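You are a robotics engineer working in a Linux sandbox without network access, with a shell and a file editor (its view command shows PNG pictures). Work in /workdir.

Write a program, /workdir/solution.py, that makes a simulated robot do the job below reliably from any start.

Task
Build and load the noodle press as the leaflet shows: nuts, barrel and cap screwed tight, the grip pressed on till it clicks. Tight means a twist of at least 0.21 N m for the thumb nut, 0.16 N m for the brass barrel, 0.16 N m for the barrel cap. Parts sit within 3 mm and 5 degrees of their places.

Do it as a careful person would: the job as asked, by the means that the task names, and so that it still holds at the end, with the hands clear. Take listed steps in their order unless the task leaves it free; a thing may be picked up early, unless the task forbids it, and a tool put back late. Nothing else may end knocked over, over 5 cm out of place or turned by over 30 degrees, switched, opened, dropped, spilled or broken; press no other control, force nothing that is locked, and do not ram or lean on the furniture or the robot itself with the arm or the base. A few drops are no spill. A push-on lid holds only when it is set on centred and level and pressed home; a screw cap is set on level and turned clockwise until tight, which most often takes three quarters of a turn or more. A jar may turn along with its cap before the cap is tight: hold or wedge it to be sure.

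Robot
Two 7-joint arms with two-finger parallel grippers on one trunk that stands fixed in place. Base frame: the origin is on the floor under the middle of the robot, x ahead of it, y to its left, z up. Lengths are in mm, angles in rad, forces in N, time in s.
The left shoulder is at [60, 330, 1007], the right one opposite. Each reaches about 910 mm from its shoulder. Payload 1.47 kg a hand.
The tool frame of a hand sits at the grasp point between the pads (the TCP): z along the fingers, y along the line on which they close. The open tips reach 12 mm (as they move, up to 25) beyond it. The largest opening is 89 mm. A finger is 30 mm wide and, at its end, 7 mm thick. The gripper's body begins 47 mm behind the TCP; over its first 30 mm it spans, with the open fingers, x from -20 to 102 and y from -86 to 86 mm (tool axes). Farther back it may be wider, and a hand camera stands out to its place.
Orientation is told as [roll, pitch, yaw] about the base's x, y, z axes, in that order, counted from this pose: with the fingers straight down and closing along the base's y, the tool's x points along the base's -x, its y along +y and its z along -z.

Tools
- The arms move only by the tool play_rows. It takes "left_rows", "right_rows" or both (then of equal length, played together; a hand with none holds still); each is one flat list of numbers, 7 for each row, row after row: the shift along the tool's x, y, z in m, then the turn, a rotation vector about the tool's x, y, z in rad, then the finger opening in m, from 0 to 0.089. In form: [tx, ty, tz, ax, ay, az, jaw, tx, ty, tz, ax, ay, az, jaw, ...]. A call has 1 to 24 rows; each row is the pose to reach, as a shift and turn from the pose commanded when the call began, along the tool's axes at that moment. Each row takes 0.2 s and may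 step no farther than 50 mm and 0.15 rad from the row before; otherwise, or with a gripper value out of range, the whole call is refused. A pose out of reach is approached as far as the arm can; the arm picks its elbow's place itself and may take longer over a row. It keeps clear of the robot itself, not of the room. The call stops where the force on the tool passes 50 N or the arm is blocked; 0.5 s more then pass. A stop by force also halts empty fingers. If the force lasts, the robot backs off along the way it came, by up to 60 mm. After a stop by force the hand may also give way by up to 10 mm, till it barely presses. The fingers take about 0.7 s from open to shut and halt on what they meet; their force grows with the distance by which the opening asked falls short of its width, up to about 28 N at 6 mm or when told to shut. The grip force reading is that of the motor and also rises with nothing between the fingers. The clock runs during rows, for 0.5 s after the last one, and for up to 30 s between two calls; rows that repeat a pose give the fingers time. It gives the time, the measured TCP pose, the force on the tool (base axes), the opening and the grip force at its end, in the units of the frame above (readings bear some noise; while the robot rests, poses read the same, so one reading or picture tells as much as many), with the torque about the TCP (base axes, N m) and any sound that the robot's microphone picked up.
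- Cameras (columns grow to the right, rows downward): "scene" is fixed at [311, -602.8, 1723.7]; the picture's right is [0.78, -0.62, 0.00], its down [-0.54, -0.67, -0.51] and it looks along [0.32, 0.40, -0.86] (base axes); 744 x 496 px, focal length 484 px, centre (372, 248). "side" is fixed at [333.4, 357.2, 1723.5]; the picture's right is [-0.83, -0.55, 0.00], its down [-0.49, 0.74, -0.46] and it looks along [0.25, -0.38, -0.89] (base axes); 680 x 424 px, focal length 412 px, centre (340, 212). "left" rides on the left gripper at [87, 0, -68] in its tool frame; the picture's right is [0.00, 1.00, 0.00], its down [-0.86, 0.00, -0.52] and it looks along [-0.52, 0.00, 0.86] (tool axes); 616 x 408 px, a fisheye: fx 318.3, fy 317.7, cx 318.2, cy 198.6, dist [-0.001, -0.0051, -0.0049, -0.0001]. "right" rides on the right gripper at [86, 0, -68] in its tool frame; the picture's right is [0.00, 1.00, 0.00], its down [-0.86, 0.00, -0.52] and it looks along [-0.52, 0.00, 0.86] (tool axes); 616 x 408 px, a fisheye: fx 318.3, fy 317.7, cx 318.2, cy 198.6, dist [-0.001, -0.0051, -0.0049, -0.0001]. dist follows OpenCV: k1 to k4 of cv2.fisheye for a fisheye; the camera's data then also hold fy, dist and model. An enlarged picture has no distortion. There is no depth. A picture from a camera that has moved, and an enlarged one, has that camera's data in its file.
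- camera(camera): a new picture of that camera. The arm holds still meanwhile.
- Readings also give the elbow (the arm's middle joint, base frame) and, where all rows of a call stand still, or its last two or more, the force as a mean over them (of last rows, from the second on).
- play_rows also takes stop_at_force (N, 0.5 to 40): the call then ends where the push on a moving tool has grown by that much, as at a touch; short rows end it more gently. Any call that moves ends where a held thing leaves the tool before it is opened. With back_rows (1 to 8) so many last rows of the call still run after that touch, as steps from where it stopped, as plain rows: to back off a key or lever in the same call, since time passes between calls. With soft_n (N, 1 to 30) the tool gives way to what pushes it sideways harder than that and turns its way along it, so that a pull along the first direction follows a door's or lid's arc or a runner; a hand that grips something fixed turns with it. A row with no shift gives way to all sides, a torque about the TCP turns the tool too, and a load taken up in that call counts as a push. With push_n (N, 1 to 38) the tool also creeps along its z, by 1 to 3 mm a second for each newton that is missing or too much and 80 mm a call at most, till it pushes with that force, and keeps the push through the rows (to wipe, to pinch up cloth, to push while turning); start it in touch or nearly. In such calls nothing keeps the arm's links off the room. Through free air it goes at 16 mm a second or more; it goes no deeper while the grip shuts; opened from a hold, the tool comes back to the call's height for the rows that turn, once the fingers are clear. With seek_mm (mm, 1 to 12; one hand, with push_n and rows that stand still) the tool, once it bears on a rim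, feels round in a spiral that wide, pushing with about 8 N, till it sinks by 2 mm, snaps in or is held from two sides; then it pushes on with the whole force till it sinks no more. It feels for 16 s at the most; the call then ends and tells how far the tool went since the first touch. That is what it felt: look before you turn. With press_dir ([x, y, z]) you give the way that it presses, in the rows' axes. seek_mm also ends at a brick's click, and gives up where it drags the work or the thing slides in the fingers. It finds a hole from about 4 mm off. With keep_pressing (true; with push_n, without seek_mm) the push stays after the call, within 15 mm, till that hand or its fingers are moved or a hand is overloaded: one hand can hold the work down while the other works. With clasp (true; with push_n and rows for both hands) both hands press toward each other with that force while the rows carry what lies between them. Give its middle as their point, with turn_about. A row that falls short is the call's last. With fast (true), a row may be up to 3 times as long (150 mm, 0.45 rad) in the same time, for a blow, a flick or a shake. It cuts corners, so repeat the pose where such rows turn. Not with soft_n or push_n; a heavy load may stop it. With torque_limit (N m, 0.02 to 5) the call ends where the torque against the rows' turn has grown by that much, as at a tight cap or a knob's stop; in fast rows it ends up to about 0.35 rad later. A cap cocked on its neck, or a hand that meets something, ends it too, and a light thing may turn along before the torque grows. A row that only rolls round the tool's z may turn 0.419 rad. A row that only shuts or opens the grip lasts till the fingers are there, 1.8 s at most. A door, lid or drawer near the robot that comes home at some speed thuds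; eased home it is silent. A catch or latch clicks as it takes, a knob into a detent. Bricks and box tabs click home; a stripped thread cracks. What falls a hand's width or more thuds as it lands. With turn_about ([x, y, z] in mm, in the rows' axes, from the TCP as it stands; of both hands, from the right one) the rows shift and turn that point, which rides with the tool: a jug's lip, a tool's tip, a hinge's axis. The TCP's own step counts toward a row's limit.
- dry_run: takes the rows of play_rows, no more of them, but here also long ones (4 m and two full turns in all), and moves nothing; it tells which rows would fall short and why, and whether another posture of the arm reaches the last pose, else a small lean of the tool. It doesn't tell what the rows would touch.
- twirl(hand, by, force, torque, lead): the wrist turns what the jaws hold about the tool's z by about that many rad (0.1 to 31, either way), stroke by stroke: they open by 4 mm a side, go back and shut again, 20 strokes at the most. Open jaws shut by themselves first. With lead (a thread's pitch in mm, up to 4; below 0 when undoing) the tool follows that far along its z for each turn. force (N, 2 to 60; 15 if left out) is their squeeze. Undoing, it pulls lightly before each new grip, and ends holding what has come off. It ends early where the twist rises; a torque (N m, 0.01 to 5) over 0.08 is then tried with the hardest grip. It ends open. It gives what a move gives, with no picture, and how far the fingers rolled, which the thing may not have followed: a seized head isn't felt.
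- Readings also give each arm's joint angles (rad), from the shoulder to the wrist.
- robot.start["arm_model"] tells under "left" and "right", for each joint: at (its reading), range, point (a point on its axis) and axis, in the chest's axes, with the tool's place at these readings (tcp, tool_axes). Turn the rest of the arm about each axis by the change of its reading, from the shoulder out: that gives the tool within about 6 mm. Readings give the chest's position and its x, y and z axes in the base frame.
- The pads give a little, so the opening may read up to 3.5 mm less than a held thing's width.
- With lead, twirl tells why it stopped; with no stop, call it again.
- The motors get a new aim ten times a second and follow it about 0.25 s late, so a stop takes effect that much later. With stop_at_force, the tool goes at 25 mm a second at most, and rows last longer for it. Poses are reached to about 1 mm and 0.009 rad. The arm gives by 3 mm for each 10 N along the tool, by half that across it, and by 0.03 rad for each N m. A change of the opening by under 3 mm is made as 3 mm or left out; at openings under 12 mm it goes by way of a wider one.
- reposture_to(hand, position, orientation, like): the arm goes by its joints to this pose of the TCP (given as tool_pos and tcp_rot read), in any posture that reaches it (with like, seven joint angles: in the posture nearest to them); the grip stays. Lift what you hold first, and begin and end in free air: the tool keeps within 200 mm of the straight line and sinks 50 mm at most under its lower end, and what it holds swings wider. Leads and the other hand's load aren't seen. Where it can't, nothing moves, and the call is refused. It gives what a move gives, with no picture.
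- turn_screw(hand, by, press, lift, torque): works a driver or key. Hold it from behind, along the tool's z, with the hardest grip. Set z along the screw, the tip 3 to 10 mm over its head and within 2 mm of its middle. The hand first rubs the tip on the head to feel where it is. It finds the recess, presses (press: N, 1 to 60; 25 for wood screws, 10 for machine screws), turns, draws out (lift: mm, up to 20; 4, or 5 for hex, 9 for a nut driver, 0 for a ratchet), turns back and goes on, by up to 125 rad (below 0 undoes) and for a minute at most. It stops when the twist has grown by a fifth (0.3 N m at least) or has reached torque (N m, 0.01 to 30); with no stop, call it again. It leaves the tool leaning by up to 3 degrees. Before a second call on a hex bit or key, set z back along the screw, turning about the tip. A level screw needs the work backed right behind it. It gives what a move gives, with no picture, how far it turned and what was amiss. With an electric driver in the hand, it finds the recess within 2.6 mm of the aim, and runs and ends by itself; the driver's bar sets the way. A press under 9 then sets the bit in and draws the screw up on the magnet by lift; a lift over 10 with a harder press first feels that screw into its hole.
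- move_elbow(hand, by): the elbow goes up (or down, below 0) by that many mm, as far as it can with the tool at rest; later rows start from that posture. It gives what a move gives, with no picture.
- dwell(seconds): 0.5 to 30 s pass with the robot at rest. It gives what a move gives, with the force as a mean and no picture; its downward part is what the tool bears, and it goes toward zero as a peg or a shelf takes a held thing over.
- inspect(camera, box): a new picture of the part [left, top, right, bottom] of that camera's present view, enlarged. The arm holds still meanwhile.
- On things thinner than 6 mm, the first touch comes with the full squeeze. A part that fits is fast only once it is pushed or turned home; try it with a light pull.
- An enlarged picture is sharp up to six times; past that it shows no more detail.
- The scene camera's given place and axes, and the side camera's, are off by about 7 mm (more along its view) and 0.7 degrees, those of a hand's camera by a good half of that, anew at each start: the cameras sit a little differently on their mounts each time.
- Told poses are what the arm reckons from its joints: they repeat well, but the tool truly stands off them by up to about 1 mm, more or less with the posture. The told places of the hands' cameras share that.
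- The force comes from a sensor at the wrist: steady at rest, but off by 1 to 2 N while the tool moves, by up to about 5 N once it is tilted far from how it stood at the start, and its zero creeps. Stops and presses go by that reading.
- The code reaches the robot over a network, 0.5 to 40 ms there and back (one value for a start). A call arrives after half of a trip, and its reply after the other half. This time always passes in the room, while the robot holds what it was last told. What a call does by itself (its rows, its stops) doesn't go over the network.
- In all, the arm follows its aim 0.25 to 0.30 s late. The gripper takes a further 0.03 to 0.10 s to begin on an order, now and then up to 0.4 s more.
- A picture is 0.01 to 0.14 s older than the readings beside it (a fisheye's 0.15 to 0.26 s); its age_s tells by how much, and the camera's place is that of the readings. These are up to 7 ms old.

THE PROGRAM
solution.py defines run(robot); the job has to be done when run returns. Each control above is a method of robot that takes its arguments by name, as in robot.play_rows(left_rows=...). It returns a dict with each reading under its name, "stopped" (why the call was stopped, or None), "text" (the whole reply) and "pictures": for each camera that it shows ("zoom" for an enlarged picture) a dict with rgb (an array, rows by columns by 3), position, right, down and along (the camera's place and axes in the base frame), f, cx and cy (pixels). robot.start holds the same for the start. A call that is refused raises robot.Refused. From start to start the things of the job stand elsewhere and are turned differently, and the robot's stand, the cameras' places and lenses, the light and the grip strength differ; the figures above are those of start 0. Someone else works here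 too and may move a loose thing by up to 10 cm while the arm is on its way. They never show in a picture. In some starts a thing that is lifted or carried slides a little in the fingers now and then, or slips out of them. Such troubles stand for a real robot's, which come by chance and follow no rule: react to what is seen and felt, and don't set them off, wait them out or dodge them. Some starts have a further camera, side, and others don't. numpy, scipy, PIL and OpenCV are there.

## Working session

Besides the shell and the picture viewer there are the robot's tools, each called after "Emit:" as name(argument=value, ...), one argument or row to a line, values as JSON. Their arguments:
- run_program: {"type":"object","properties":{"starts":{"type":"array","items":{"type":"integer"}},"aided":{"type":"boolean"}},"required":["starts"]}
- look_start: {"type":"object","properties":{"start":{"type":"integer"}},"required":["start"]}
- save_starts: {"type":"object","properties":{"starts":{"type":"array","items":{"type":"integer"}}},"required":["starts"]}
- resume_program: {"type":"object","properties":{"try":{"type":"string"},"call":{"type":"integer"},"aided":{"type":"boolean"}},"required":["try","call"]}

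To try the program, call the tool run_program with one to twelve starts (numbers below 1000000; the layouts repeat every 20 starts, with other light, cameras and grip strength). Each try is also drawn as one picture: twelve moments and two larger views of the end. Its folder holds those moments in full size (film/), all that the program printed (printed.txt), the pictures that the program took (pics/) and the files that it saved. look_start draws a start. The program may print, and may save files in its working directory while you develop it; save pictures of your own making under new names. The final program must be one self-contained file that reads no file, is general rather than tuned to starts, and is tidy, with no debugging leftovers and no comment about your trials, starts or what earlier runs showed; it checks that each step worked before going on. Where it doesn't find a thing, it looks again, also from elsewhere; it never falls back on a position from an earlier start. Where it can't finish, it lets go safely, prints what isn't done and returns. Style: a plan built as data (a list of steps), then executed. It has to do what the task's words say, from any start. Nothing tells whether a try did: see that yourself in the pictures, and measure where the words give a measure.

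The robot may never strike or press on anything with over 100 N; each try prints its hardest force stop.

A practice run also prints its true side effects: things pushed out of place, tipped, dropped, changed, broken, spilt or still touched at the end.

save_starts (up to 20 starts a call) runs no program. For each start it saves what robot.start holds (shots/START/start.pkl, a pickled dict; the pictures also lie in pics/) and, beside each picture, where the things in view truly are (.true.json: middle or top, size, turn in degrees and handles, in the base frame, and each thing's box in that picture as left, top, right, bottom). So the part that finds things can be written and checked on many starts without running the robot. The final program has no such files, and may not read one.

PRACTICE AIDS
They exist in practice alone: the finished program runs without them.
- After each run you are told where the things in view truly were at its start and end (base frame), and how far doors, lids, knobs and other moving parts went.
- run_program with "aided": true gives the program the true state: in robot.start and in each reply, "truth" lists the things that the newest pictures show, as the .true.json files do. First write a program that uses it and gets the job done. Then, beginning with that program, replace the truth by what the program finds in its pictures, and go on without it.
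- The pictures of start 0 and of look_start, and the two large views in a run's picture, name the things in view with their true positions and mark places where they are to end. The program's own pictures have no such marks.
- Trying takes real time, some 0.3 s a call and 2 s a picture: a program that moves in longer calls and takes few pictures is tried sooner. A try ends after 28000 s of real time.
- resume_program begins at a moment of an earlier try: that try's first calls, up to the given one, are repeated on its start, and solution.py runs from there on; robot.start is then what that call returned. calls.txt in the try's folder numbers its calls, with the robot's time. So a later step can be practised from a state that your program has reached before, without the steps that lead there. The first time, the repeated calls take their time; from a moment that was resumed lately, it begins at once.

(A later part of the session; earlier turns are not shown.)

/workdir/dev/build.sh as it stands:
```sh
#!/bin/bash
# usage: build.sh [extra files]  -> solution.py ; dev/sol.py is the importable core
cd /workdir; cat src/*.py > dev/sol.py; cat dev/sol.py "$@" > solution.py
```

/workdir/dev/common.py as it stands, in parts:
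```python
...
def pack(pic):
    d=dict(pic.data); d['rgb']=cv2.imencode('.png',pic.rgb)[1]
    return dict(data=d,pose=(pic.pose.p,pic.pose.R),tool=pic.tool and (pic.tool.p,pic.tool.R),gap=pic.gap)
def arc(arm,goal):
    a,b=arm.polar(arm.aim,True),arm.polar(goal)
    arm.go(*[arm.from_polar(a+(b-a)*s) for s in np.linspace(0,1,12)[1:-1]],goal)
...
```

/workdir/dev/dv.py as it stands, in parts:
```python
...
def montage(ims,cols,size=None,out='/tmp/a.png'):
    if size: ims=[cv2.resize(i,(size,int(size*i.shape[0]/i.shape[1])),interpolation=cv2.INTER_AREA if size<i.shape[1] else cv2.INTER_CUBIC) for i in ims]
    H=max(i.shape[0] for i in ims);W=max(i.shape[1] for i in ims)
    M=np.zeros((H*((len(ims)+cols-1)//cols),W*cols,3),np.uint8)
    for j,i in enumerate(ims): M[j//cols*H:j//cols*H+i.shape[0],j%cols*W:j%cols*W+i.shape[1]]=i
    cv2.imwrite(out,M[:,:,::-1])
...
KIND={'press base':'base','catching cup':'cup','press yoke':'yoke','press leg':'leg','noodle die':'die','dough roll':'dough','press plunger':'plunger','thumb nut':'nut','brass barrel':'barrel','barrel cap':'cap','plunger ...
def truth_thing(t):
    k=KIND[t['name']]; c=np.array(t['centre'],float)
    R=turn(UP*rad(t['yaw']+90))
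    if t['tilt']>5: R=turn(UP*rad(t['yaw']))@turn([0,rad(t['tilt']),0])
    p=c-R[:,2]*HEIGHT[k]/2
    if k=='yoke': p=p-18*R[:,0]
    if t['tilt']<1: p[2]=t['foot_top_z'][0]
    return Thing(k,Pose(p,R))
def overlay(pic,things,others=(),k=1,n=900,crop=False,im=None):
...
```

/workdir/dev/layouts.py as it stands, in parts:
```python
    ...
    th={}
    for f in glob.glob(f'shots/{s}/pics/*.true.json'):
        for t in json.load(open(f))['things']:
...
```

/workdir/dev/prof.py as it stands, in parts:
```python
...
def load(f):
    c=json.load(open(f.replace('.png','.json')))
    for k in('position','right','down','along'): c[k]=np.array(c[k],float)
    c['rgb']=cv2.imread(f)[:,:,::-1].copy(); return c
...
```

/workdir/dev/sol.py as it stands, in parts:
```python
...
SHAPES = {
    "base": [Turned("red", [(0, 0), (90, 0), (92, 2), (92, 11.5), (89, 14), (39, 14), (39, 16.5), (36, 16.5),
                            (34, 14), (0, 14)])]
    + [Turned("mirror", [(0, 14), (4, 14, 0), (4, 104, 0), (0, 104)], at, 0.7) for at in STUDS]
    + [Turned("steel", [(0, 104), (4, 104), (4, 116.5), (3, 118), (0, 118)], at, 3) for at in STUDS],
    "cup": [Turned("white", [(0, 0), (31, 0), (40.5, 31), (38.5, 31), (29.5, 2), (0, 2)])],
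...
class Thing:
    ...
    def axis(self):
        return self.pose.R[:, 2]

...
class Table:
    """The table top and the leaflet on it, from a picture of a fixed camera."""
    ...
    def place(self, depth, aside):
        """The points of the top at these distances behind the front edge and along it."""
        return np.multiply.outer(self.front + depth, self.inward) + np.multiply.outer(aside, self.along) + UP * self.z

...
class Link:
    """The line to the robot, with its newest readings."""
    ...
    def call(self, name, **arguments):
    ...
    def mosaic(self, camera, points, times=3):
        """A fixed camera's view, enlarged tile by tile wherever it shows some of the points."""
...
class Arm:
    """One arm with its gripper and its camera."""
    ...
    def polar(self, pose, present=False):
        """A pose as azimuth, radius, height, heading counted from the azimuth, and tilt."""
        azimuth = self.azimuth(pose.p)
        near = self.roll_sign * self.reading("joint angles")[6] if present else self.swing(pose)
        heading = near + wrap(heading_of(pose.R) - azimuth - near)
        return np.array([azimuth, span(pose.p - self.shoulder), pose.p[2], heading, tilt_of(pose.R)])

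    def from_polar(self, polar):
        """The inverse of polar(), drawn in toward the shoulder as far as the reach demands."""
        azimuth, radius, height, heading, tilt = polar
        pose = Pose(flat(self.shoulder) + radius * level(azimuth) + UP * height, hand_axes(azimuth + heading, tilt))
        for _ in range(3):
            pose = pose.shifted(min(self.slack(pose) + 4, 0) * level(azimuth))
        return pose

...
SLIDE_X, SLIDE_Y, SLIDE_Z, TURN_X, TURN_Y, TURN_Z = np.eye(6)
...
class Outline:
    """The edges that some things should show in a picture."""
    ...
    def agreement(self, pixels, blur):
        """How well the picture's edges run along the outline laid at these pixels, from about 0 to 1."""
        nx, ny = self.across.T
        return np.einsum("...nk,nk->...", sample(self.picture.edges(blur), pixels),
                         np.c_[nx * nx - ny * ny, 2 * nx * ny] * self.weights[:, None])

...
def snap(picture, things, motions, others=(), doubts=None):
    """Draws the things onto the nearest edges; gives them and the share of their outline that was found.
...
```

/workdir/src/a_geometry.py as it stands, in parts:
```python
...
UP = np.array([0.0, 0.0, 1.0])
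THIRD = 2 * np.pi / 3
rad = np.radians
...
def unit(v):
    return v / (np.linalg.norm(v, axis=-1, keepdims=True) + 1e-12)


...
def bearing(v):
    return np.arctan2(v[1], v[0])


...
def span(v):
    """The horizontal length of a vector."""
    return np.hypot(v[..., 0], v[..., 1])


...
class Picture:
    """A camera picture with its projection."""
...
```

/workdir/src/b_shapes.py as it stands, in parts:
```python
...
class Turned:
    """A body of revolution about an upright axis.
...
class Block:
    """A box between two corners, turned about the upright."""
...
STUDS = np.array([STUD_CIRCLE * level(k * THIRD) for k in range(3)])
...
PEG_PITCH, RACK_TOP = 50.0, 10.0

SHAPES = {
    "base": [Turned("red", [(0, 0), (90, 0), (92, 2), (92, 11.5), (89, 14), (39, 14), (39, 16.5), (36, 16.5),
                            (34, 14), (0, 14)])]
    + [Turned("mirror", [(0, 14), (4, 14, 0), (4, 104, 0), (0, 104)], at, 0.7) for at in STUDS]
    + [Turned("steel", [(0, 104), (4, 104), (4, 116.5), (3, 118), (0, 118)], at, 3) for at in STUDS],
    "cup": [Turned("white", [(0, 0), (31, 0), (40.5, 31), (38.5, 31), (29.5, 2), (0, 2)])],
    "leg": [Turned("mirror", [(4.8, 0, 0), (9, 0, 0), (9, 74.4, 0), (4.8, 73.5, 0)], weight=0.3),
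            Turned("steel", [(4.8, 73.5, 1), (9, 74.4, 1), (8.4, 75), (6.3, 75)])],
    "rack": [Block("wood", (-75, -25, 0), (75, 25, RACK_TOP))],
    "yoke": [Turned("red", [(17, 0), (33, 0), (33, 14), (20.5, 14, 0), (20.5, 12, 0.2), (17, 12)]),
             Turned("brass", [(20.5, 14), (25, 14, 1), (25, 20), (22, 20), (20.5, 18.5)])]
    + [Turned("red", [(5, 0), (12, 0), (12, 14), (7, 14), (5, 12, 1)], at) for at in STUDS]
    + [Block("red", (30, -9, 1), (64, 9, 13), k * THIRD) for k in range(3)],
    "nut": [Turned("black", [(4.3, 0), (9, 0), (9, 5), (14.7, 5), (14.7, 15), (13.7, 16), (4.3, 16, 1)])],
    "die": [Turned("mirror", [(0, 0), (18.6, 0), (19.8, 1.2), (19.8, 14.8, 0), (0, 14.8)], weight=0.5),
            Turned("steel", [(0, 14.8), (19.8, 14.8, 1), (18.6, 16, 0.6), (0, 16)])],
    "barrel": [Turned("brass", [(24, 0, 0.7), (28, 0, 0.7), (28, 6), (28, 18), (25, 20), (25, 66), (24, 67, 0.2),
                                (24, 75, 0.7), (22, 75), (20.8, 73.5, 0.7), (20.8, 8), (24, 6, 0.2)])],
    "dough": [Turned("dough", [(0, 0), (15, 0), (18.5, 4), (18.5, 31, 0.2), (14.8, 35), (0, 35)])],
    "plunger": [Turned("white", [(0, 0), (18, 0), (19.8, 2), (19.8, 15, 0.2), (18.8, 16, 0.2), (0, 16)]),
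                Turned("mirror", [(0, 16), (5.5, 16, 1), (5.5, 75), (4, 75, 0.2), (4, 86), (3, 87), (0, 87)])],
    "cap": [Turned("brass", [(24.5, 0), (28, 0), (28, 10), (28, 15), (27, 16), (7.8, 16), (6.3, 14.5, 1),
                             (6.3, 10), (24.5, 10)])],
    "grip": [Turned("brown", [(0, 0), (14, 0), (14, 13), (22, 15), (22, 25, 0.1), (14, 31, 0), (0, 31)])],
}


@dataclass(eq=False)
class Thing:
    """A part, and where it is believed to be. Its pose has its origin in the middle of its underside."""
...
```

View /workdir/start0/pics/000_scene.png

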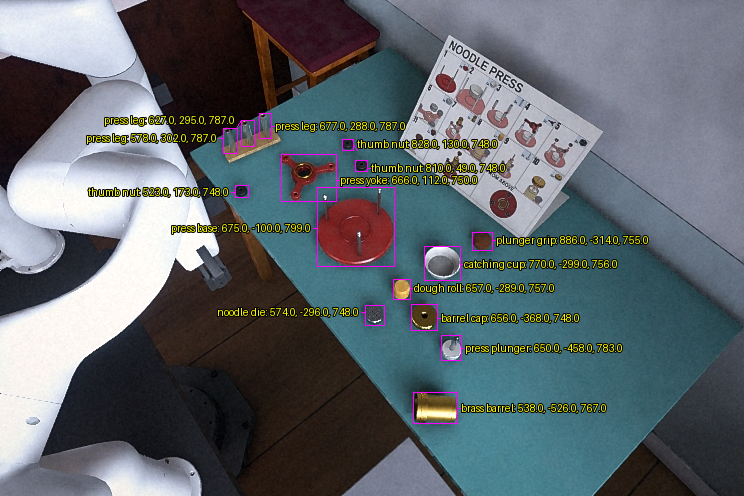

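```bash
cd /workdir; cat dev/e4.py dev/cal.py dev/e3.py; ls shots/0 shots/0/pics runs/006_start21; cat shots/0/pics/000_scene.true.json | head -c 2500
```

```text
import pickle,time
def pack(pic):
    d=dict(pic.data); d['rgb']=cv2.imencode('.png',pic.rgb)[1]
    return dict(data=d,pose=(pic.pose.p,pic.pose.R),tool=pic.tool and (pic.tool.p,pic.tool.R),gap=pic.gap)
def arc(arm,goal):
    a,b=arm.polar(arm.aim,True),arm.polar(goal)
    arm.go(*[arm.from_polar(a+(b-a)*s) for s in np.linspace(0,1,12)[1:-1]],goal)
def ball(P,r): return P+r*np.array([unit(np.array(v,float)) for v in itertools.product((-1,0,1),repeat=3)])
def run(robot):
    t0=time.time(); print('wall',t0)
    link=Link(robot); arms={s:Arm(link,s) for s in('left','right')}; T=Table(Picture(robot.start['pictures']['scene']))
    out={'truth':robot.start['truth'],'start':{k:pack(Picture(v)) for k,v in robot.start['pictures'].items()},'views':[]}
    def park(arm):
        sg=1 if arm.side=='left' else -1
        arc(arm,arm.from_polar([bearing(T.inward)+sg*rad(55),380,1100,np.clip(arm.polar(arm.aim,True)[3],-1.2,1.2),0]))
    for arm in arms.values(): park(arm); print(arm.side,arm.reading('joint angles'),arm.pose.p,arm.mount.p)
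    pts=T.place(*np.meshgrid(np.arange(10,440,30),np.arange(T.ends[0],T.ends[1],30))).reshape(-1,3); pts=np.vstack([pts,pts+UP*60])
    out['scene']=pack(link.mosaic('scene',pts)); print('mosaic',time.time()-t0)
    B=np.array([t for t in out['truth'] if t['name']=='press base'][0]['centre']); arm=arms['right']; az=arm.azimuth(B); D=span(B-arm.shoulder)
    for hd,tl,z,ox,oy in ((140,0,930,0,0),(70,0,930,-30,0),(0,30,920,-30,0),(-70,0,930,-30,0),(-140,0,930,0,0),(-140,0,1030,-40,0)):
        R=hand_axes(az+rad(hd),rad(tl)); p=flat(B)+UP*z+flat(R[:,0])*ox
        pose=arm.from_polar(arm.polar(Pose(p,R))); arc(arm,pose); arm.rest(1)
        pic=arm.look(np.vstack([flat(B)+UP*745+[115*level(a) for a in np.arange(0,6.3,.3)],flat(B)+UP*860+[75*level(a) for a in np.arange(0,6.3,.3)]]))
        out['views'].append(('cal',pack(pic),arm.reading('joint angles')))
        print(hd,arm.reading('joint angles'),(arm.pose.p-pose.p).round(1),(arm.reading('elbow')-arm.elbow(pose)).round(),link.readings['time_s'],round(time.time()-t0))
    seen=set()
    for t in sorted(out['truth'],key=lambda t:arm.azimuth(np.array(t['centre']))):
        P=np.array(t['centre'])
        if t['name'] in seen or t['name'] in('press base','peg board') or T.margin(P)<-30 or span(P-arm.shoulder)>900: continue
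        seen.add(t['name'])
        for tl in range(0,50,5):
            pose=Pose(flat(P)+UP*900,hand_axes(arm.azimuth(P),rad(tl)))
            if arm.reaches(pose): break
        pose=arm.from_polar(arm.polar(pose))
        if T.leaflet_distance(pose.outer([[110,0,-62]]))[0]<25: continue
        arc(arm,pose); pic=arm.look(ball(P,max(t['size'])/2+30))
        if pic: out['views'].append((t['name'],pack(pic),arm.reading('joint angles')))
    out['truth_end']=link.call('camera',camera='scene')['truth']
    pickle.dump(out,open('data.pkl','wb')); print('done',link.readings['time_s'],time.time()-t0)
import sys; sys.path.insert(0,'/workdir/dev')
from dv import *
XYZ=[SLIDE_X,SLIDE_Y,SLIDE_Z]; allv=[]
for s in (21,24,28,29,31):
    D=pickle.load(open(f'runs/006_start{s}/data.pkl','rb'))
    th=[truth_thing(t) for t in D['truth'] if t['name']=='press base'][0]
    pics=[unpack(v) for n,v,q in D['views'] if n=='cal']; E=Pose(np.zeros(3))
    fits=[snap(p,sweep(p,sweep(p,[th],[SLIDE_X,SLIDE_Y,TURN_Z],[15,15,0.1]),XYZ,[3,3,10]),XYZ+[TURN_Z])[0][0] for p in pics]
    for it in range(2):
        e,b,m=mount_error(pics,fits); E=e@E
        for p in pics: p.pose=p.tool@e@p.tool.inverse()@p.pose
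        res=[snap(p,[b],XYZ+[TURN_Z]) for p in pics]; fits=[r[0][0] for r in res]
    print(s,'E',E.p,np.degrees(turn_vector(E.R)),'base',b.pose.p-th.pose.p,'miss',round(m,3),'q',np.round([r[1] for r in res],2))
    print('    ',*[(f.pose.p-b.pose.p).round(1) for f in fits])
    allv+=[(p,f) for p,f in zip(pics,fits)]
    for n,v,q in D['views'][6:]:
        p=unpack(v); p.pose=p.tool@E@p.tool.inverse()@p.pose
        t=min([truth_thing(t) for t in D['truth'] if t['name']==n],key=lambda t:np.linalg.norm(p.project(t.middle)-308))
        M=[SLIDE_X,SLIDE_Y]+[TURN_Z]*(t.kind in('yoke','barrel')); Rg=[5,5,0.1][:len(M)]
        t1=t.at(t.pose.raised(b.pose.p[2]-740))
        c=[t1.at(t1.pose.turned(UP*a,t1.middle)) for a in ((0,np.pi) if t.kind=='barrel' else (0,))]
        (f,),q=max([snap(p,sweep(p,[x],M,Rg),M) for x in c],key=lambda r:r[1])
        (g,),q2=snap(p,[f],M+[SLIDE_Z]); f.err=(f.middle-t.middle)[:2]; f.dz=g.pose.p[2]-f.pose.p[2]; f.score=q
        allv.append((p,f))
for k in SHAPES:
    L=[f for p,f in allv if f.kind==k and k!='base']
    if L: print(k,*[f.err.round(1) for f in L],'dz',np.round([f.dz for f in L],1),'q',np.round([f.score for f in L],2))
for p,f in allv: p._cache={}
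pickle.dump(allv,open('/tmp/allv.pkl','wb'))
def run(robot):
    b=Bot(robot); S=robot.start; ready(b); h='right'; out=[]
    B=things(S,'press base')[0]; P=np.array(B['centre'])
    b.move(h,[600,-250,950],tool(0.2)); b.st(h); b.call('dwell',seconds=1); b.st(h); b.call('dwell',seconds=1); b.st(h)
    for d in ([0.3,0,0],)*3+([-0.3,0,0],)*3+([0,0.3,0],)*3+([0,-1,0],[0,0,0.5],[0,0,0.5],[0,0,-5],[0,0,-5],[0,0,5]):
        p0=b.pos(h); b.move(h,p0+d); p1=b.pos(h); b.call('dwell',seconds=0.5); print(d,(p1-p0).round(1),(b.pos(h)-p0).round(1),b.last[h+'_tcp_rot'],b.last[h+'_ft_force'])
    a=azim(h,P)
    for z,hd,tl,off in ((900,0,0,0),(900,1.2,0,0),(900,2.4,0,0),(980,2.4,0,0),(980,0,0,0),(980,-2.4,0,0),(900,-2.4,0,0),(900,-1.2,0,0),(900,0,0.5,0),(900,0,0,50),(900,0,0,-50)):
        b.move(h,[P[0],P[1]+off,z],tool(a+hd,tl)); b.call('dwell',seconds=0.7)
        r=b.call('camera',camera=h); c=r['pictures'][h]
        r=b.zoom(h,c,[P[0],P[1],800],190)
        out.append((b.pos(h),b.rot(h),b.last[h+'_joint angles'],c,r['pictures']['zoom'],r['truth']))
    pickle.dump(out,open('cal.pkl','wb'))
    print(things(r,'press base'))
    y=np.radians(B['yaw']+90); studs=[P+72*np.array([np.cos(y+k*2*np.pi/3),np.sin(y+k*2*np.pi/3),0]) for k in range(3)]
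    s=min(studs,key=lambda s:s[0]); s[2]=800
    R=tool(np.arctan2(*(s-P)[1::-1])+np.pi)
    b.move(h,s+[0,0,120],R,jaw=30); b.move(h,s+[0,0,10],R,stop_at_force=8); b.st(h); b.grip(h,0); b.st(h)
    for i in range(6):
        b.move(h,b.pos(h)+[-2,0,0],R,stop_at_force=12); b.call('dwell',seconds=0.5); b.st(h)
        if abs(b.last[h+'_ft_force'][0])>22: break
    else:
        b.move(h,b.pos(h)+[-55,0,0],R,step=5,stop_at_force=12); b.st(h)
    b.grip(h,30); b.move(h,b.pos(h)+[0,0,120],R)
runs/006_start21:
calls.txt
data.pkl
film
film.png
pics
printed.txt
solution.py

shots/0:
pics
start.pkl

shots/0/pics:
000_left.json
000_left.png
000_left.true.json
000_right.json
000_right.png
000_right.true.json
000_scene.json
000_scene.png
000_scene.true.json
000_side.json
000_side.png
000_side.true.json
{"time_s": 0.0, "things": [{"name": "press base", "centre": [675.0, -100.0, 799.0], "size": [184.0, 184.0, 118.0], "yaw": -90.0, "tilt": 0, "foot_top_z": [740.0, 858.0], "box": [317, 187, 394, 266]}, {"name": "catching cup", "centre": [770.0, -299.0, 756.0], "size": [82.0, 80.0, 31.0], "yaw": -97.0, "tilt": 0, "foot_top_z": [740.0, 771.0], "box": [424, 246, 460, 280]}, {"name": "press yoke", "centre": [666.0, 112.0, 750.0], "size": [150.0, 133.0, 20.0], "yaw": 128.0, "tilt": 0, "foot_top_z": [740.0, 760.0], "box": [281, 154, 336, 201]}, {"name": "press leg", "centre": [578.0, 302.0, 787.0], "size": [18.0, 18.0, 75.0], "yaw": -98.0, "tilt": 0, "foot_top_z": [750.0, 825.0], "box": [223, 128, 237, 153]}, {"name": "press leg", "centre": [627.0, 295.0, 787.0], "size": [18.0, 18.0, 75.0], "yaw": -98.0, "tilt": 0, "foot_top_z": [750.0, 825.0], "box": [241, 120, 254, 146]}, {"name": "press leg", "centre": [677.0, 288.0, 787.0], "size": [18.0, 18.0, 75.0], "yaw": -98.0, "tilt": 0, "foot_top_z":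 [750.0, 825.0], "box": [259, 113, 271, 138]}, {"name": "noodle die", "centre": [574.0, -296.0, 748.0], "size": [40.0, 40.0, 16.0], "yaw": -30.0, "tilt": 0, "foot_top_z": [740.0, 756.0], "box": [365, 305, 384, 325]}, {"name": "dough roll", "centre": [657.0, -289.0, 757.0], "size": [37.0, 37.0, 35.0], "yaw": -127.0, "tilt": 0, "foot_top_z": [740.0, 775.0], "box": [393, 279, 410, 299]}, {"name": "press plunger", "centre": [650.0, -458.0, 783.0], "size": [40.0, 40.0, 87.0], "yaw": 67.0, "tilt": 0, "foot_top_z": [740.0, 827.0], "box": [441, 335, 461, 360]}, {"name": "thumb nut", "centre": [810.0, 49.0, 748.0], "size": [30.0, 30.0, 16.0], "yaw": -130.0, "tilt": 0, "foot_top_z": [740.0, 756.0], "box": [355, 160, 367, 171]}, {"name": "thumb nut", "centre": [523.0, 173.0, 748.0], "size": [30.0, 30.0, 16.0], "yaw": -12.0, "tilt": 0, "foot_top_z": [740.0, 756.0], "box": [235, 185, 248, 197]}, {"name": "thumb nut", "centre": [828.0, 130.0, 748.0], "size": [30.0, 30.0, 16.0], "yaw": 9.0, "tilt": 0, "foot_top_z": [740.0, 756.0], "box": [342, 139, 353, 150]}, {"name": "brass barrel", "centre": [538.0, -526.0, 767.0], "size": [56.0, 56.0, 75.0], "yaw": -42.0, "tilt": 94, "foot_top_z": [736.0, 797.0], "box": [413, 392, 457, 423]}, {"name": "barrel cap", "centre": [656.0, -368.0, 748.0], "size": [56.0, 56.0, 16.0], "yaw": -159.0, "tilt": 0, "foot_top_z": [740.0, 756.0], "box": [411, 304, 437, 330]}, {"name": "plunger grip", "centre": [886.0, -314.0, 755.0], "size": [44.0, 44.0, 31.0], "yaw": 
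```

```bash
cd /workdir; python - <<'E'
import re
s=open('src/b_shapes.py').read()
a=s.index('SHAPES = {'); b=s.index('@dataclass(eq=False)\nclass Thing')
new='''SHAPES = {
    "base": [Turned("red", [(0, 0), (90, 0), (92, 2), (92, 12), (89, 14), (39, 14), (39, 17), (35.6, 17.5),
                            (33, 16), (33, 14), (0, 14)])]
    + [Turned("mirror", [(0, 14), (4, 14, 0), (4, 104, 0), (0, 104)], at, 0.7) for at in STUDS]
    + [Turned("steel", [(0, 104), (4, 104), (4, 116.5), (3, 118), (0, 118)], at, 3) for at in STUDS],
    "cup": [Turned("white", [(0, 0), (31, 0), (40.6, 31), (38.9, 31.2), (29.3, 3, 0.2), (0, 3)])],
    "leg": [Turned("mirror", [(4.5, 0, 0), (9, 0, 0), (9, 74.2, 0), (4.5, 73.5, 0)], weight=0.3),
            Turned("steel", [(4.5, 73.5, 1), (9, 74.2, 1), (8.5, 75), (5.8, 75)])],
    "rack": [Block("wood", (-75, -25, 0), (75, 25, RACK_TOP))],
    "yoke": [Turned("red", [(16.1, 0), (32.8, 0), (32.8, 13), (20.3, 13, 0), (20.3, 12, 0.2), (16.1, 12)]),
             Turned("brass", [(20.3, 13), (23.8, 13, 1), (23.8, 19.5), (21.5, 20), (20.3, 19)])]
    + [Turned("red", [(4.6, 0), (12.2, 0), (12.2, 12), (6.5, 12.5), (4.6, 11, 1)], at) for at in STUDS]
    + [Block("red", (30, -8, 0), (64, 8, 12), k * THIRD) for k in range(3)],
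    "nut": [Turned("black", [(4.3, 0), (9, 0), (9, 5), (14.9, 5), (14.9, 15), (13.9, 16), (4.3, 16, 1)])],
    "die": [Turned("mirror", [(0, 0), (18.7, 0), (19.9, 1.2), (19.9, 14.9, 0), (0, 14.9)], weight=0.5),
            Turned("steel", [(0, 14.9), (19.9, 14.9, 1), (18.7, 16, 0.6), (0, 16)])],
    "barrel": [Turned("brass", [(24, 0, 0.7), (28, 0, 0.7), (28, 8), (28, 18), (24.5, 20), (24.5, 66), (24, 67, 0.2),
                                (24, 75, 0.7), (22, 75), (20.8, 73.5, 0.7), (20.8, 8), (24, 6, 0.2)])],
    "dough": [Turned("dough", [(0, 0), (15, 0), (18.5, 4), (18.5, 30.7, 0.2), (14.9, 34.7), (0, 34.7)])],
    "plunger": [Turned("white", [(0, 0), (18, 0), (19.9, 2), (19.9, 15.3, 0.2), (18.9, 16, 0.2), (0, 16)]),
                Turned("mirror", [(0, 16), (5.5, 16, 1), (5.5, 74.7), (4, 75, 0.2), (4, 85.5), (2.9, 87), (0, 87)])],
    "cap": [Turned("brass", [(24.5, 0), (28, 0), (28, 10), (28, 14.7), (26.9, 16), (7.7, 16), (6.1, 14.5, 1),
                             (6.1, 10), (24.5, 10)])],
    "grip": [Turned("brown", [(0, 0), (14, 0), (14, 13), (22, 15), (22, 25, 0.1), (14, 31, 0), (0, 31)])],
}


'''
open('src/b_shapes.py','w').write(s[:a]+new+s[b:])
E
dev/build.sh; python dev/cal.py; cat > /tmp/v.py <<'E'
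import sys; sys.path.insert(0,'/workdir/dev')
from dv import *
allv=pickle.load(open('/tmp/allv.pkl','rb'))
ims=[]
for p,f in allv:
    if f.kind in sys.argv[1:]:
        o=Outline(p,[f]); lo=o.pixels.min(0); hi=o.pixels.max(0); c=(lo+hi)/2; h=int(max(hi-lo)*1.12)
        ims+=[cv2.getRectSubPix(p.rgb,(h,h),tuple(map(float,c.round()))),overlay(p,[f],k=2,crop=True,n=500)]
montage(ims[:8],4,400)
E
python /tmp/v.py barrel
```

```text
21 E [ 4.08  1.69 -0.92] [0.59 0.24 0.16] base [ 0.81 -0.35  0.4 ] miss 0.231 q [0.69 0.66 0.72 0.62 0.67 0.69]
     [-0.2 -0.1 -0.1] [-0.   0.3  0. ] [-0.  -0.1 -0.2] [-0.  -0.2  0.4] [ 0.1 -0.2  0.3] [-0.1  0.1 -0.2]
24 E [-4.25  1.43  3.32] [-0.14  0.27  0.21] base [ 1.23 -1.54  0.62] miss 0.196 q [0.63 0.63 0.64 0.65 0.63 0.65]
     [-0.1 -0.1  0.2] [ 0.1  0.1 -0.2] [ 0.  -0.  -0.2] [ 0.1 -0.   0.2] [-0.   0.1  0.2] [-0.  -0.   0.1]
28 E [ 2.02 -0.5  -1.38] [ 0.47  0.39 -0.39] base [0.97 0.3  0.39] miss 0.23 q [0.64 0.66 0.69 0.66 0.67 0.71]
     [-0.2  0.   0.1] [-0.2  0.  -0.2] [0.1 0.1 0.3] [ 0.  -0.1  0.1] [ 0.  -0.1  0.1] [0.1 0.1 0. ]
29 E [ 1.65  2.81 -2.54] [ 0.11 -0.11  0.54] base [1.89 0.52 0.46] miss 0.246 q [0.64 0.67 0.67 0.66 0.68 0.68]
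     [-0.2 -0.1 -0.1] [ 0.  -0.  -0.1] [ 0.1 -0.1  0.2] [0.  0.2 0.2] [0.2 0.  0.2] [-0.2  0.1 -0.2]
31 E [ 2.03  0.18 -4.51] [-0.19  0.13  0.35] base [-0.04 -1.48  0.65] miss 0.199 q [0.67 0.66 0.73 0.66 0.67 0.69]
     [ 0.1 -0.2  0.1] [0.1 0.1 0.1] [ 0.  -0.   0.1] [-0.   0.1  0.1] [-0.1 -0.   0. ] [-0.1 -0.   0.1]
cup [ 1.3 -0.2] [ 3.  -1.4] [1.5 0.9] [1.4 1.8] [ 0.6 -1.3] dz [-0.1  0.4  1.4  1.2  0.1] q [0.79 0.77 0.47 0.52 0.86]
leg [0.8 1.3] [ 3.4 -0.5] [0.8 1.8] [1.3 0.7] [ 0.4 -1.1] dz [-0.7 -2.9 -0.1  0.5  1. ] q [0.72 0.64 0.71 0.79 0.71]
yoke [ 1.5 -0.6] [ 2.2 -0.8] [1.1 0. ] [-0.2  0.7] dz [ 0.7 -0.7 -0.3 -1. ] q [0.73 0.71 0.74 0.7 ]
nut [ 1.6 -0.2] [ 0.1 -2.1] [1.4 1.1] [ 1.4 -0.1] [ 1.5 -1.4] dz [ 0.6  0.   0.1 -1.2  0.2] q [0.65 0.63 0.69 0.65 0.69]
die [0.9 0.4] [ 2.8 -0.5] [0.  0.7] [1.5 1.1] [ 1.6 -0.4] dz [ 0.   0.3  0.1 -0.1  0.5] q [0.68 0.67 0.71 0.69 0.76]
barrel [ 0.9 -1.6] [2.  0.1] [1.1 1.6] [ 0.6 -0.6] [ 0.3 -2.7] dz [-1.3 -2.6 -1.8 -1.7 -3.1] q [0.42 0.38 0.46 0.4  0.34]
dough [1.7 0.7] [ 1.5 -1.5] [ 3.8 -0.1] [ 1.3 -0.1] [ 0.8 -1.3] dz [-0.3  0.6  0.8 -1.4  0.7] q [0.9  0.86 0.91 0.86 0.89]
plunger [ 0.4 -0.6] [ 1.6 -1.5] [1.3 0.1] [1.2 1.7] [ 1.3 -1.1] dz [ 0.   1.4 -0.2  1.5  0.9] q [0.82 0.67 0.75 0.61 0.81]
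cap [-0.2 -1.5] [ 1.4 -0.7] [1.5 0.7] [1.6 0.3] [ 1.1 -1.5] dz [-1.3 -0.1 -2.4 -0.  -0.6] q [0.65 0.7  0.53 0.7  0.76]
grip [0.8 0.5] [ 2.6 -3.2] [0.3 1.5] [1.4 1.5] [ 0.7 -0.9] dz [-0.9  1.1  0.3 -0.8 -0.2] q [0.81 0.76 0.84 0.77 0.76]
```

View /tmp/a.png

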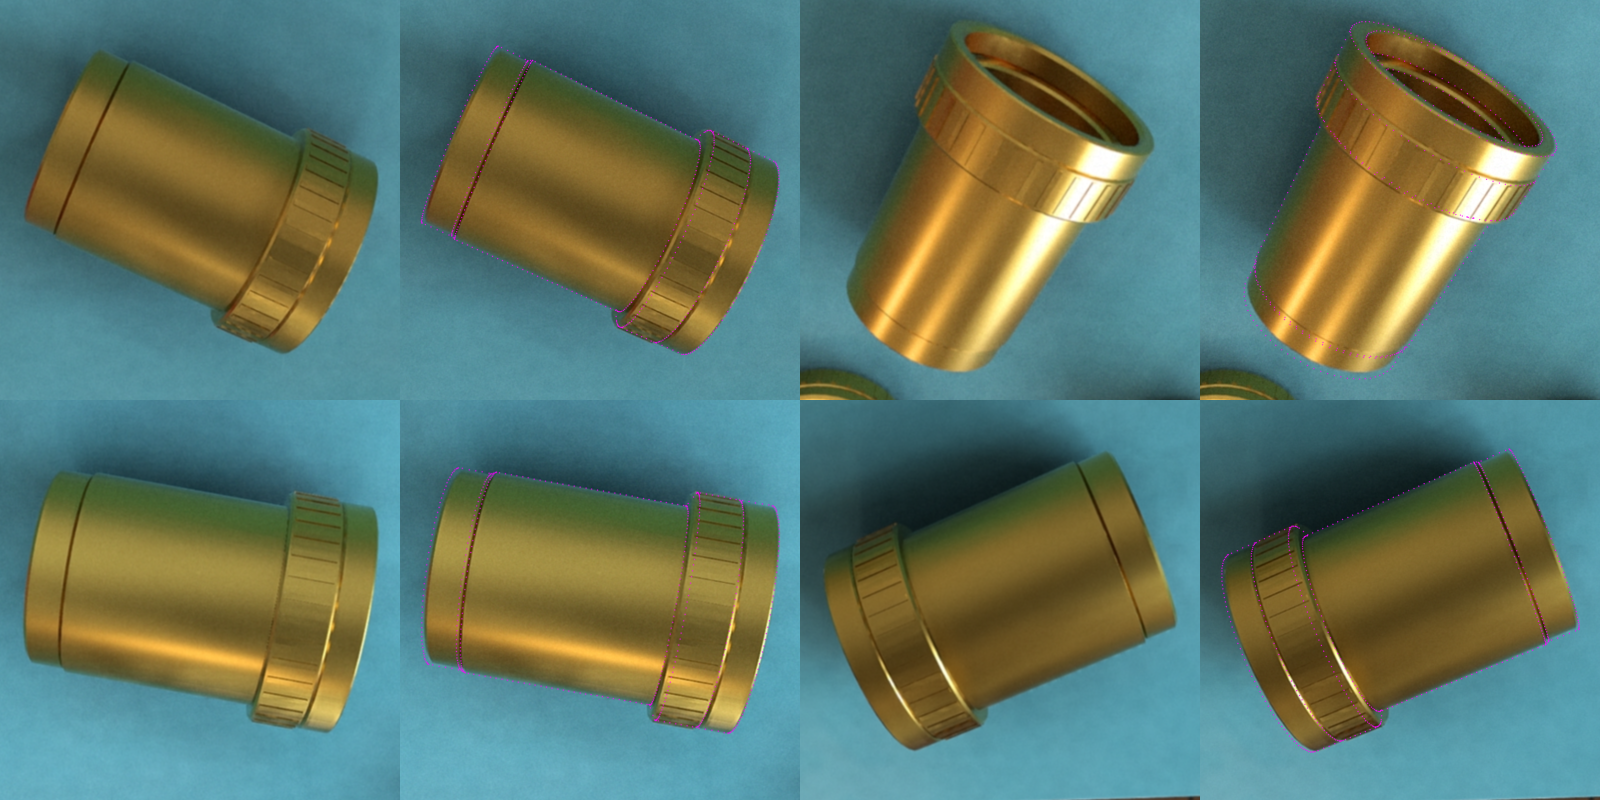

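```bash
cd /workdir; cat > dev/fitprof.py <<'E'
import sys; sys.path.insert(0,'/workdir/dev')
from dv import *
def tune(views,kind,make,x,motions,rounds=4,step=0.4):
    x=dict(x)
    def score():
        SHAPES[kind]=make(**x); s=0
        for p,f,oth in views:
            o=Outline(p,[f],oth,500); s+=o.agreement(o.pixels,1.5)
        return s/len(views)
    for it in range(rounds):
        score(); res=[snap(p,[f],motions(f),oth) for p,f,oth in views]; views=[(v[0],r[0][0],v[2]) for v,r in zip(views,res)]
        best=score()
        for k in x:
            for d in (step,-step):
                while True:
                    x[k]+=d; s=score()
                    if s>best: best=s
                    else: x[k]-=d; break
        print(it,round(best,3),np.round([r[1] for r in res],2),{k:round(v,2) for k,v in x.items()}); step=max(step*0.6,0.12)
    return views
if __name__=='__main__':
    allv=pickle.load(open('/tmp/allv.pkl','rb'))
    V=[(p,f,()) for p,f in allv if f.kind=='barrel']
    def make(rs,zs,rk,zk,rb,zb,rt,ri): return [Turned("brass",[(ri,0,0.7),(rs-0.5,0),(rs,0.6),(rs,zs),(rk,zs+0.7,0.1),(rk,zk),(rb,zk+1.2),(rb,zb),(rt,zb+0.2,0.1),(rt,74.3),(rt-0.7,75,0.7),(21.3,75),(20.3,74,0.7),(20.3,8),(ri,7,0.2)])]
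    V=tune(V,'barrel',make,dict(rs=27.3,zs=8,rk=28,zk=18,rb=24.4,zb=67,rt=23.7,ri=24),lambda f:[SLIDE_X,SLIDE_Y,TURN_Z,SLIDE_Z,np.r_[0,0,0,unit(np.cross(UP,f.axis))]])
    for p,f,_ in V: print(f.middle,np.degrees(np.arccos(f.axis[2])))
E
python dev/fitprof.py
```

```text
0 0.542 [0.6  0.46 0.63 0.62 0.46] {'rs': 27.7, 'zs': 8.0, 'rk': 28.4, 'zk': 19.2, 'rb': 24.4, 'zb': 67.0, 'rt': 23.3, 'ri': 24.0}
1 0.542 [0.62 0.51 0.7  0.67 0.51] {'rs': 27.7, 'zs': 8.0, 'rk': 28.4, 'zk': 19.2, 'rb': 24.4, 'zb': 67.0, 'rt': 23.06, 'ri': 24.48}
2 0.544 [0.62 0.5  0.68 0.68 0.51] {'rs': 27.84, 'zs': 8.14, 'rk': 28.4, 'zk': 19.2, 'rb': 24.26, 'zb': 67.0, 'rt': 23.06, 'ri': 24.48}
3 0.545 [0.64 0.55 0.64 0.67 0.52] {'rs': 27.84, 'zs': 8.14, 'rk': 28.4, 'zk': 19.2, 'rb': 24.26, 'zb': 66.88, 'rt': 23.06, 'ri': 24.48}
[ 323.54 -670.66  767.2 ] 94.54835605938383
[ 648.87 -287.85  766.04] 93.91944277508765
[ 639.52 -441.7   766.59] 93.82141894291716
[ 573.48 -349.85  766.88] 94.17908844954997
[ 648.05 -413.14  764.12] 93.09558528438532
```

```bash
cd /workdir; python - <<'E'
s=open('src/b_shapes.py').read()
a=s.index('    "barrel": ['); b=s.index('    "dough": [')
s=s[:a]+'''    "barrel": [Turned("brass", [(24.3, 0, 0.7), (27.3, 0), (27.8, 0.6), (27.8, 8.1), (28.4, 8.8, 0.1), (28.4, 19.2),
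                                (24.3, 20.4), (24.3, 66.9), (23.2, 67.1, 0.1), (23.2, 74.3), (22.5, 75, 0.7),
                                (21.3, 75), (20.3, 74, 0.7), (20.3, 8), (24.3, 7, 0.2)])],
'''+s[b:]
open('src/b_shapes.py','w').write(s)
E
cat > dev/e6.py <<'E'
def run(robot):
    link=Link(robot); arms={s:Arm(link,s) for s in('left','right')}; T=Table(Picture(robot.start['pictures']['scene']))
    out={}
    for arm in arms.values():
        sg=1 if arm.side=='left' else -1
        arc(arm,arm.from_polar([bearing(T.inward)+sg*rad(55),380,1100,np.clip(arm.polar(arm.aim,True)[3],-1.2,1.2),0]))
    pts=T.place(*np.meshgrid(np.arange(10,480,30),np.arange(T.ends[0],T.ends[1],30))).reshape(-1,3); pts=np.vstack([pts,pts+UP*60])
    for c in ('scene','side'):
        if c in robot.start['pictures']: out[c]=pack(link.mosaic(c,pts))
    r=link.call('camera',camera='scene'); out['whole']=pack(Picture(r['pictures']['scene'])); out['first']=pack(Picture(robot.start['pictures']['scene']))
    out['truth']=robot.start['truth']; out['truth2']=r['truth']
    pickle.dump(out,open('data.pkl','wb'))
E
dev/build.sh dev/common.py dev/e6.py; python - <<'E'
import sys; sys.path.insert(0,'/workdir/dev')
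from dv import *
for s in range(20):
    T={}
    for f in glob.glob(f'shots/{s}/pics/*.true.json'):
        for t in json.load(open(f))['things']:
            if t['name'] in KIND: T[t['name'],tuple(t['centre'])]=t
    th=sorted([truth_thing(t) for t in T.values()],key=lambda t:list(SHAPES).index(t.kind))
    print(s,' '.join(f"{t.kind[:2]}{span(t.middle-[60,330,0])/10:.0f}/{span(t.middle-[60,-330,0])/10:.0f}" for t in th if t.kind!='leg'))
E
```

```text
0 ba75/66 cu95/71 yo65/77 nu80/84 nu49/68 nu79/90 di81/52 ba98/52 do86/60 pl98/60 ca92/60 gr105/83
1 ba91/40 cu105/59 yo100/66 nu88/49 nu76/40 nu75/59 di81/51 ba103/43 do110/55 pl115/54 ca99/33 gr109/44
2 ba78/64 cu99/73 yo68/74 nu56/62 nu53/65 nu46/74 di65/53 ba96/56 do107/74 pl79/47 ca90/79 gr110/65
3 ba72/66 cu90/71 yo64/79 nu88/83 nu78/84 nu54/76 di97/72 ba101/69 do95/60 pl87/60 ca79/49 gr86/49
4 ba73/69 cu95/78 ra60/90 yo75/89 nu58/60 nu48/79 nu78/101 di63/55 ba85/59 do85/50 pl95/53 ca75/50 gr104/71
5 ba75/66 cu98/82 yo71/81 nu87/54 nu59/66 nu49/76 di91/61 ba95/57 do85/81 pl69/51 ca106/74 gr81/58
6 ba74/66 cu102/67 yo72/86 nu56/70 nu53/75 nu52/66 di91/49 ba84/59 do89/83 pl94/81 ca67/49 gr97/75
7 ba74/69 cu91/73 ra62/92 yo68/81 nu56/73 nu54/79 nu55/63 di81/53 ba103/69 do65/52 pl82/45 ca90/59 gr97/57
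8 ba78/64 cu95/82 yo68/74 nu73/48 nu56/60 nu91/85 di83/51 ba97/59 do103/83 pl99/52 ca115/78 gr97/67
9 ba66/62 cu90/79 ra61/89 yo81/98 nu64/79 nu61/83 nu60/94 di95/70 ba85/51 do77/75 pl86/84 ca83/61 gr96/59
10 ba78/64 cu105/69 yo70/78 nu58/66 nu52/61 nu58/57 di91/83 ba95/70 do95/53 pl101/79 ca90/59 gr104/57
11 ba70/66 cu83/84 yo57/75 nu73/90 nu72/93 nu48/67 di53/59 ba95/59 do59/54 pl83/54 ca97/68 gr90/73
12 ba73/68 cu98/82 yo72/87 nu54/76 nu53/88 nu76/103 di55/63 ba72/50 do86/86 pl89/63 ca109/82 gr76/44
13 ba73/63 cu100/82 ra59/83 yo57/69 nu50/83 nu79/82 nu71/90 di98/59 ba108/71 do89/80 pl105/76 ca92/66 gr106/62
14 ba95/48 cu104/46 ra79/66 yo97/68 nu82/54 nu95/73 nu78/41 di99/33 ba90/32 do110/48 pl118/59 ca108/44 gr77/29
15 ba75/70 cu91/73 yo78/92 nu59/76 nu52/66 nu67/76 di86/46 ba86/61 do70/52 pl97/57 ca110/83 gr63/53
16 ba68/64 cu94/78 yo65/80 nu53/73 nu80/95 nu49/84 di89/67 ba99/68 do94/54 pl87/84 ca83/53 gr82/66
17 ba94/45 cu109/62 yo90/59 nu78/45 nu77/52 nu77/58 di99/40 ba111/46 do105/43 pl82/32 ca113/59 gr98/35
18 ba75/66 cu105/68 yo64/74 nu86/86 nu63/53 nu45/76 di77/52 ba89/50 do94/75 pl94/61 ca106/80 gr89/65
19 ba78/64 cu102/81 yo71/80 nu81/79 nu56/60 nu56/67 di61/55 ba106/62 do93/85 pl102/64 ca80/51 gr87/58
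```

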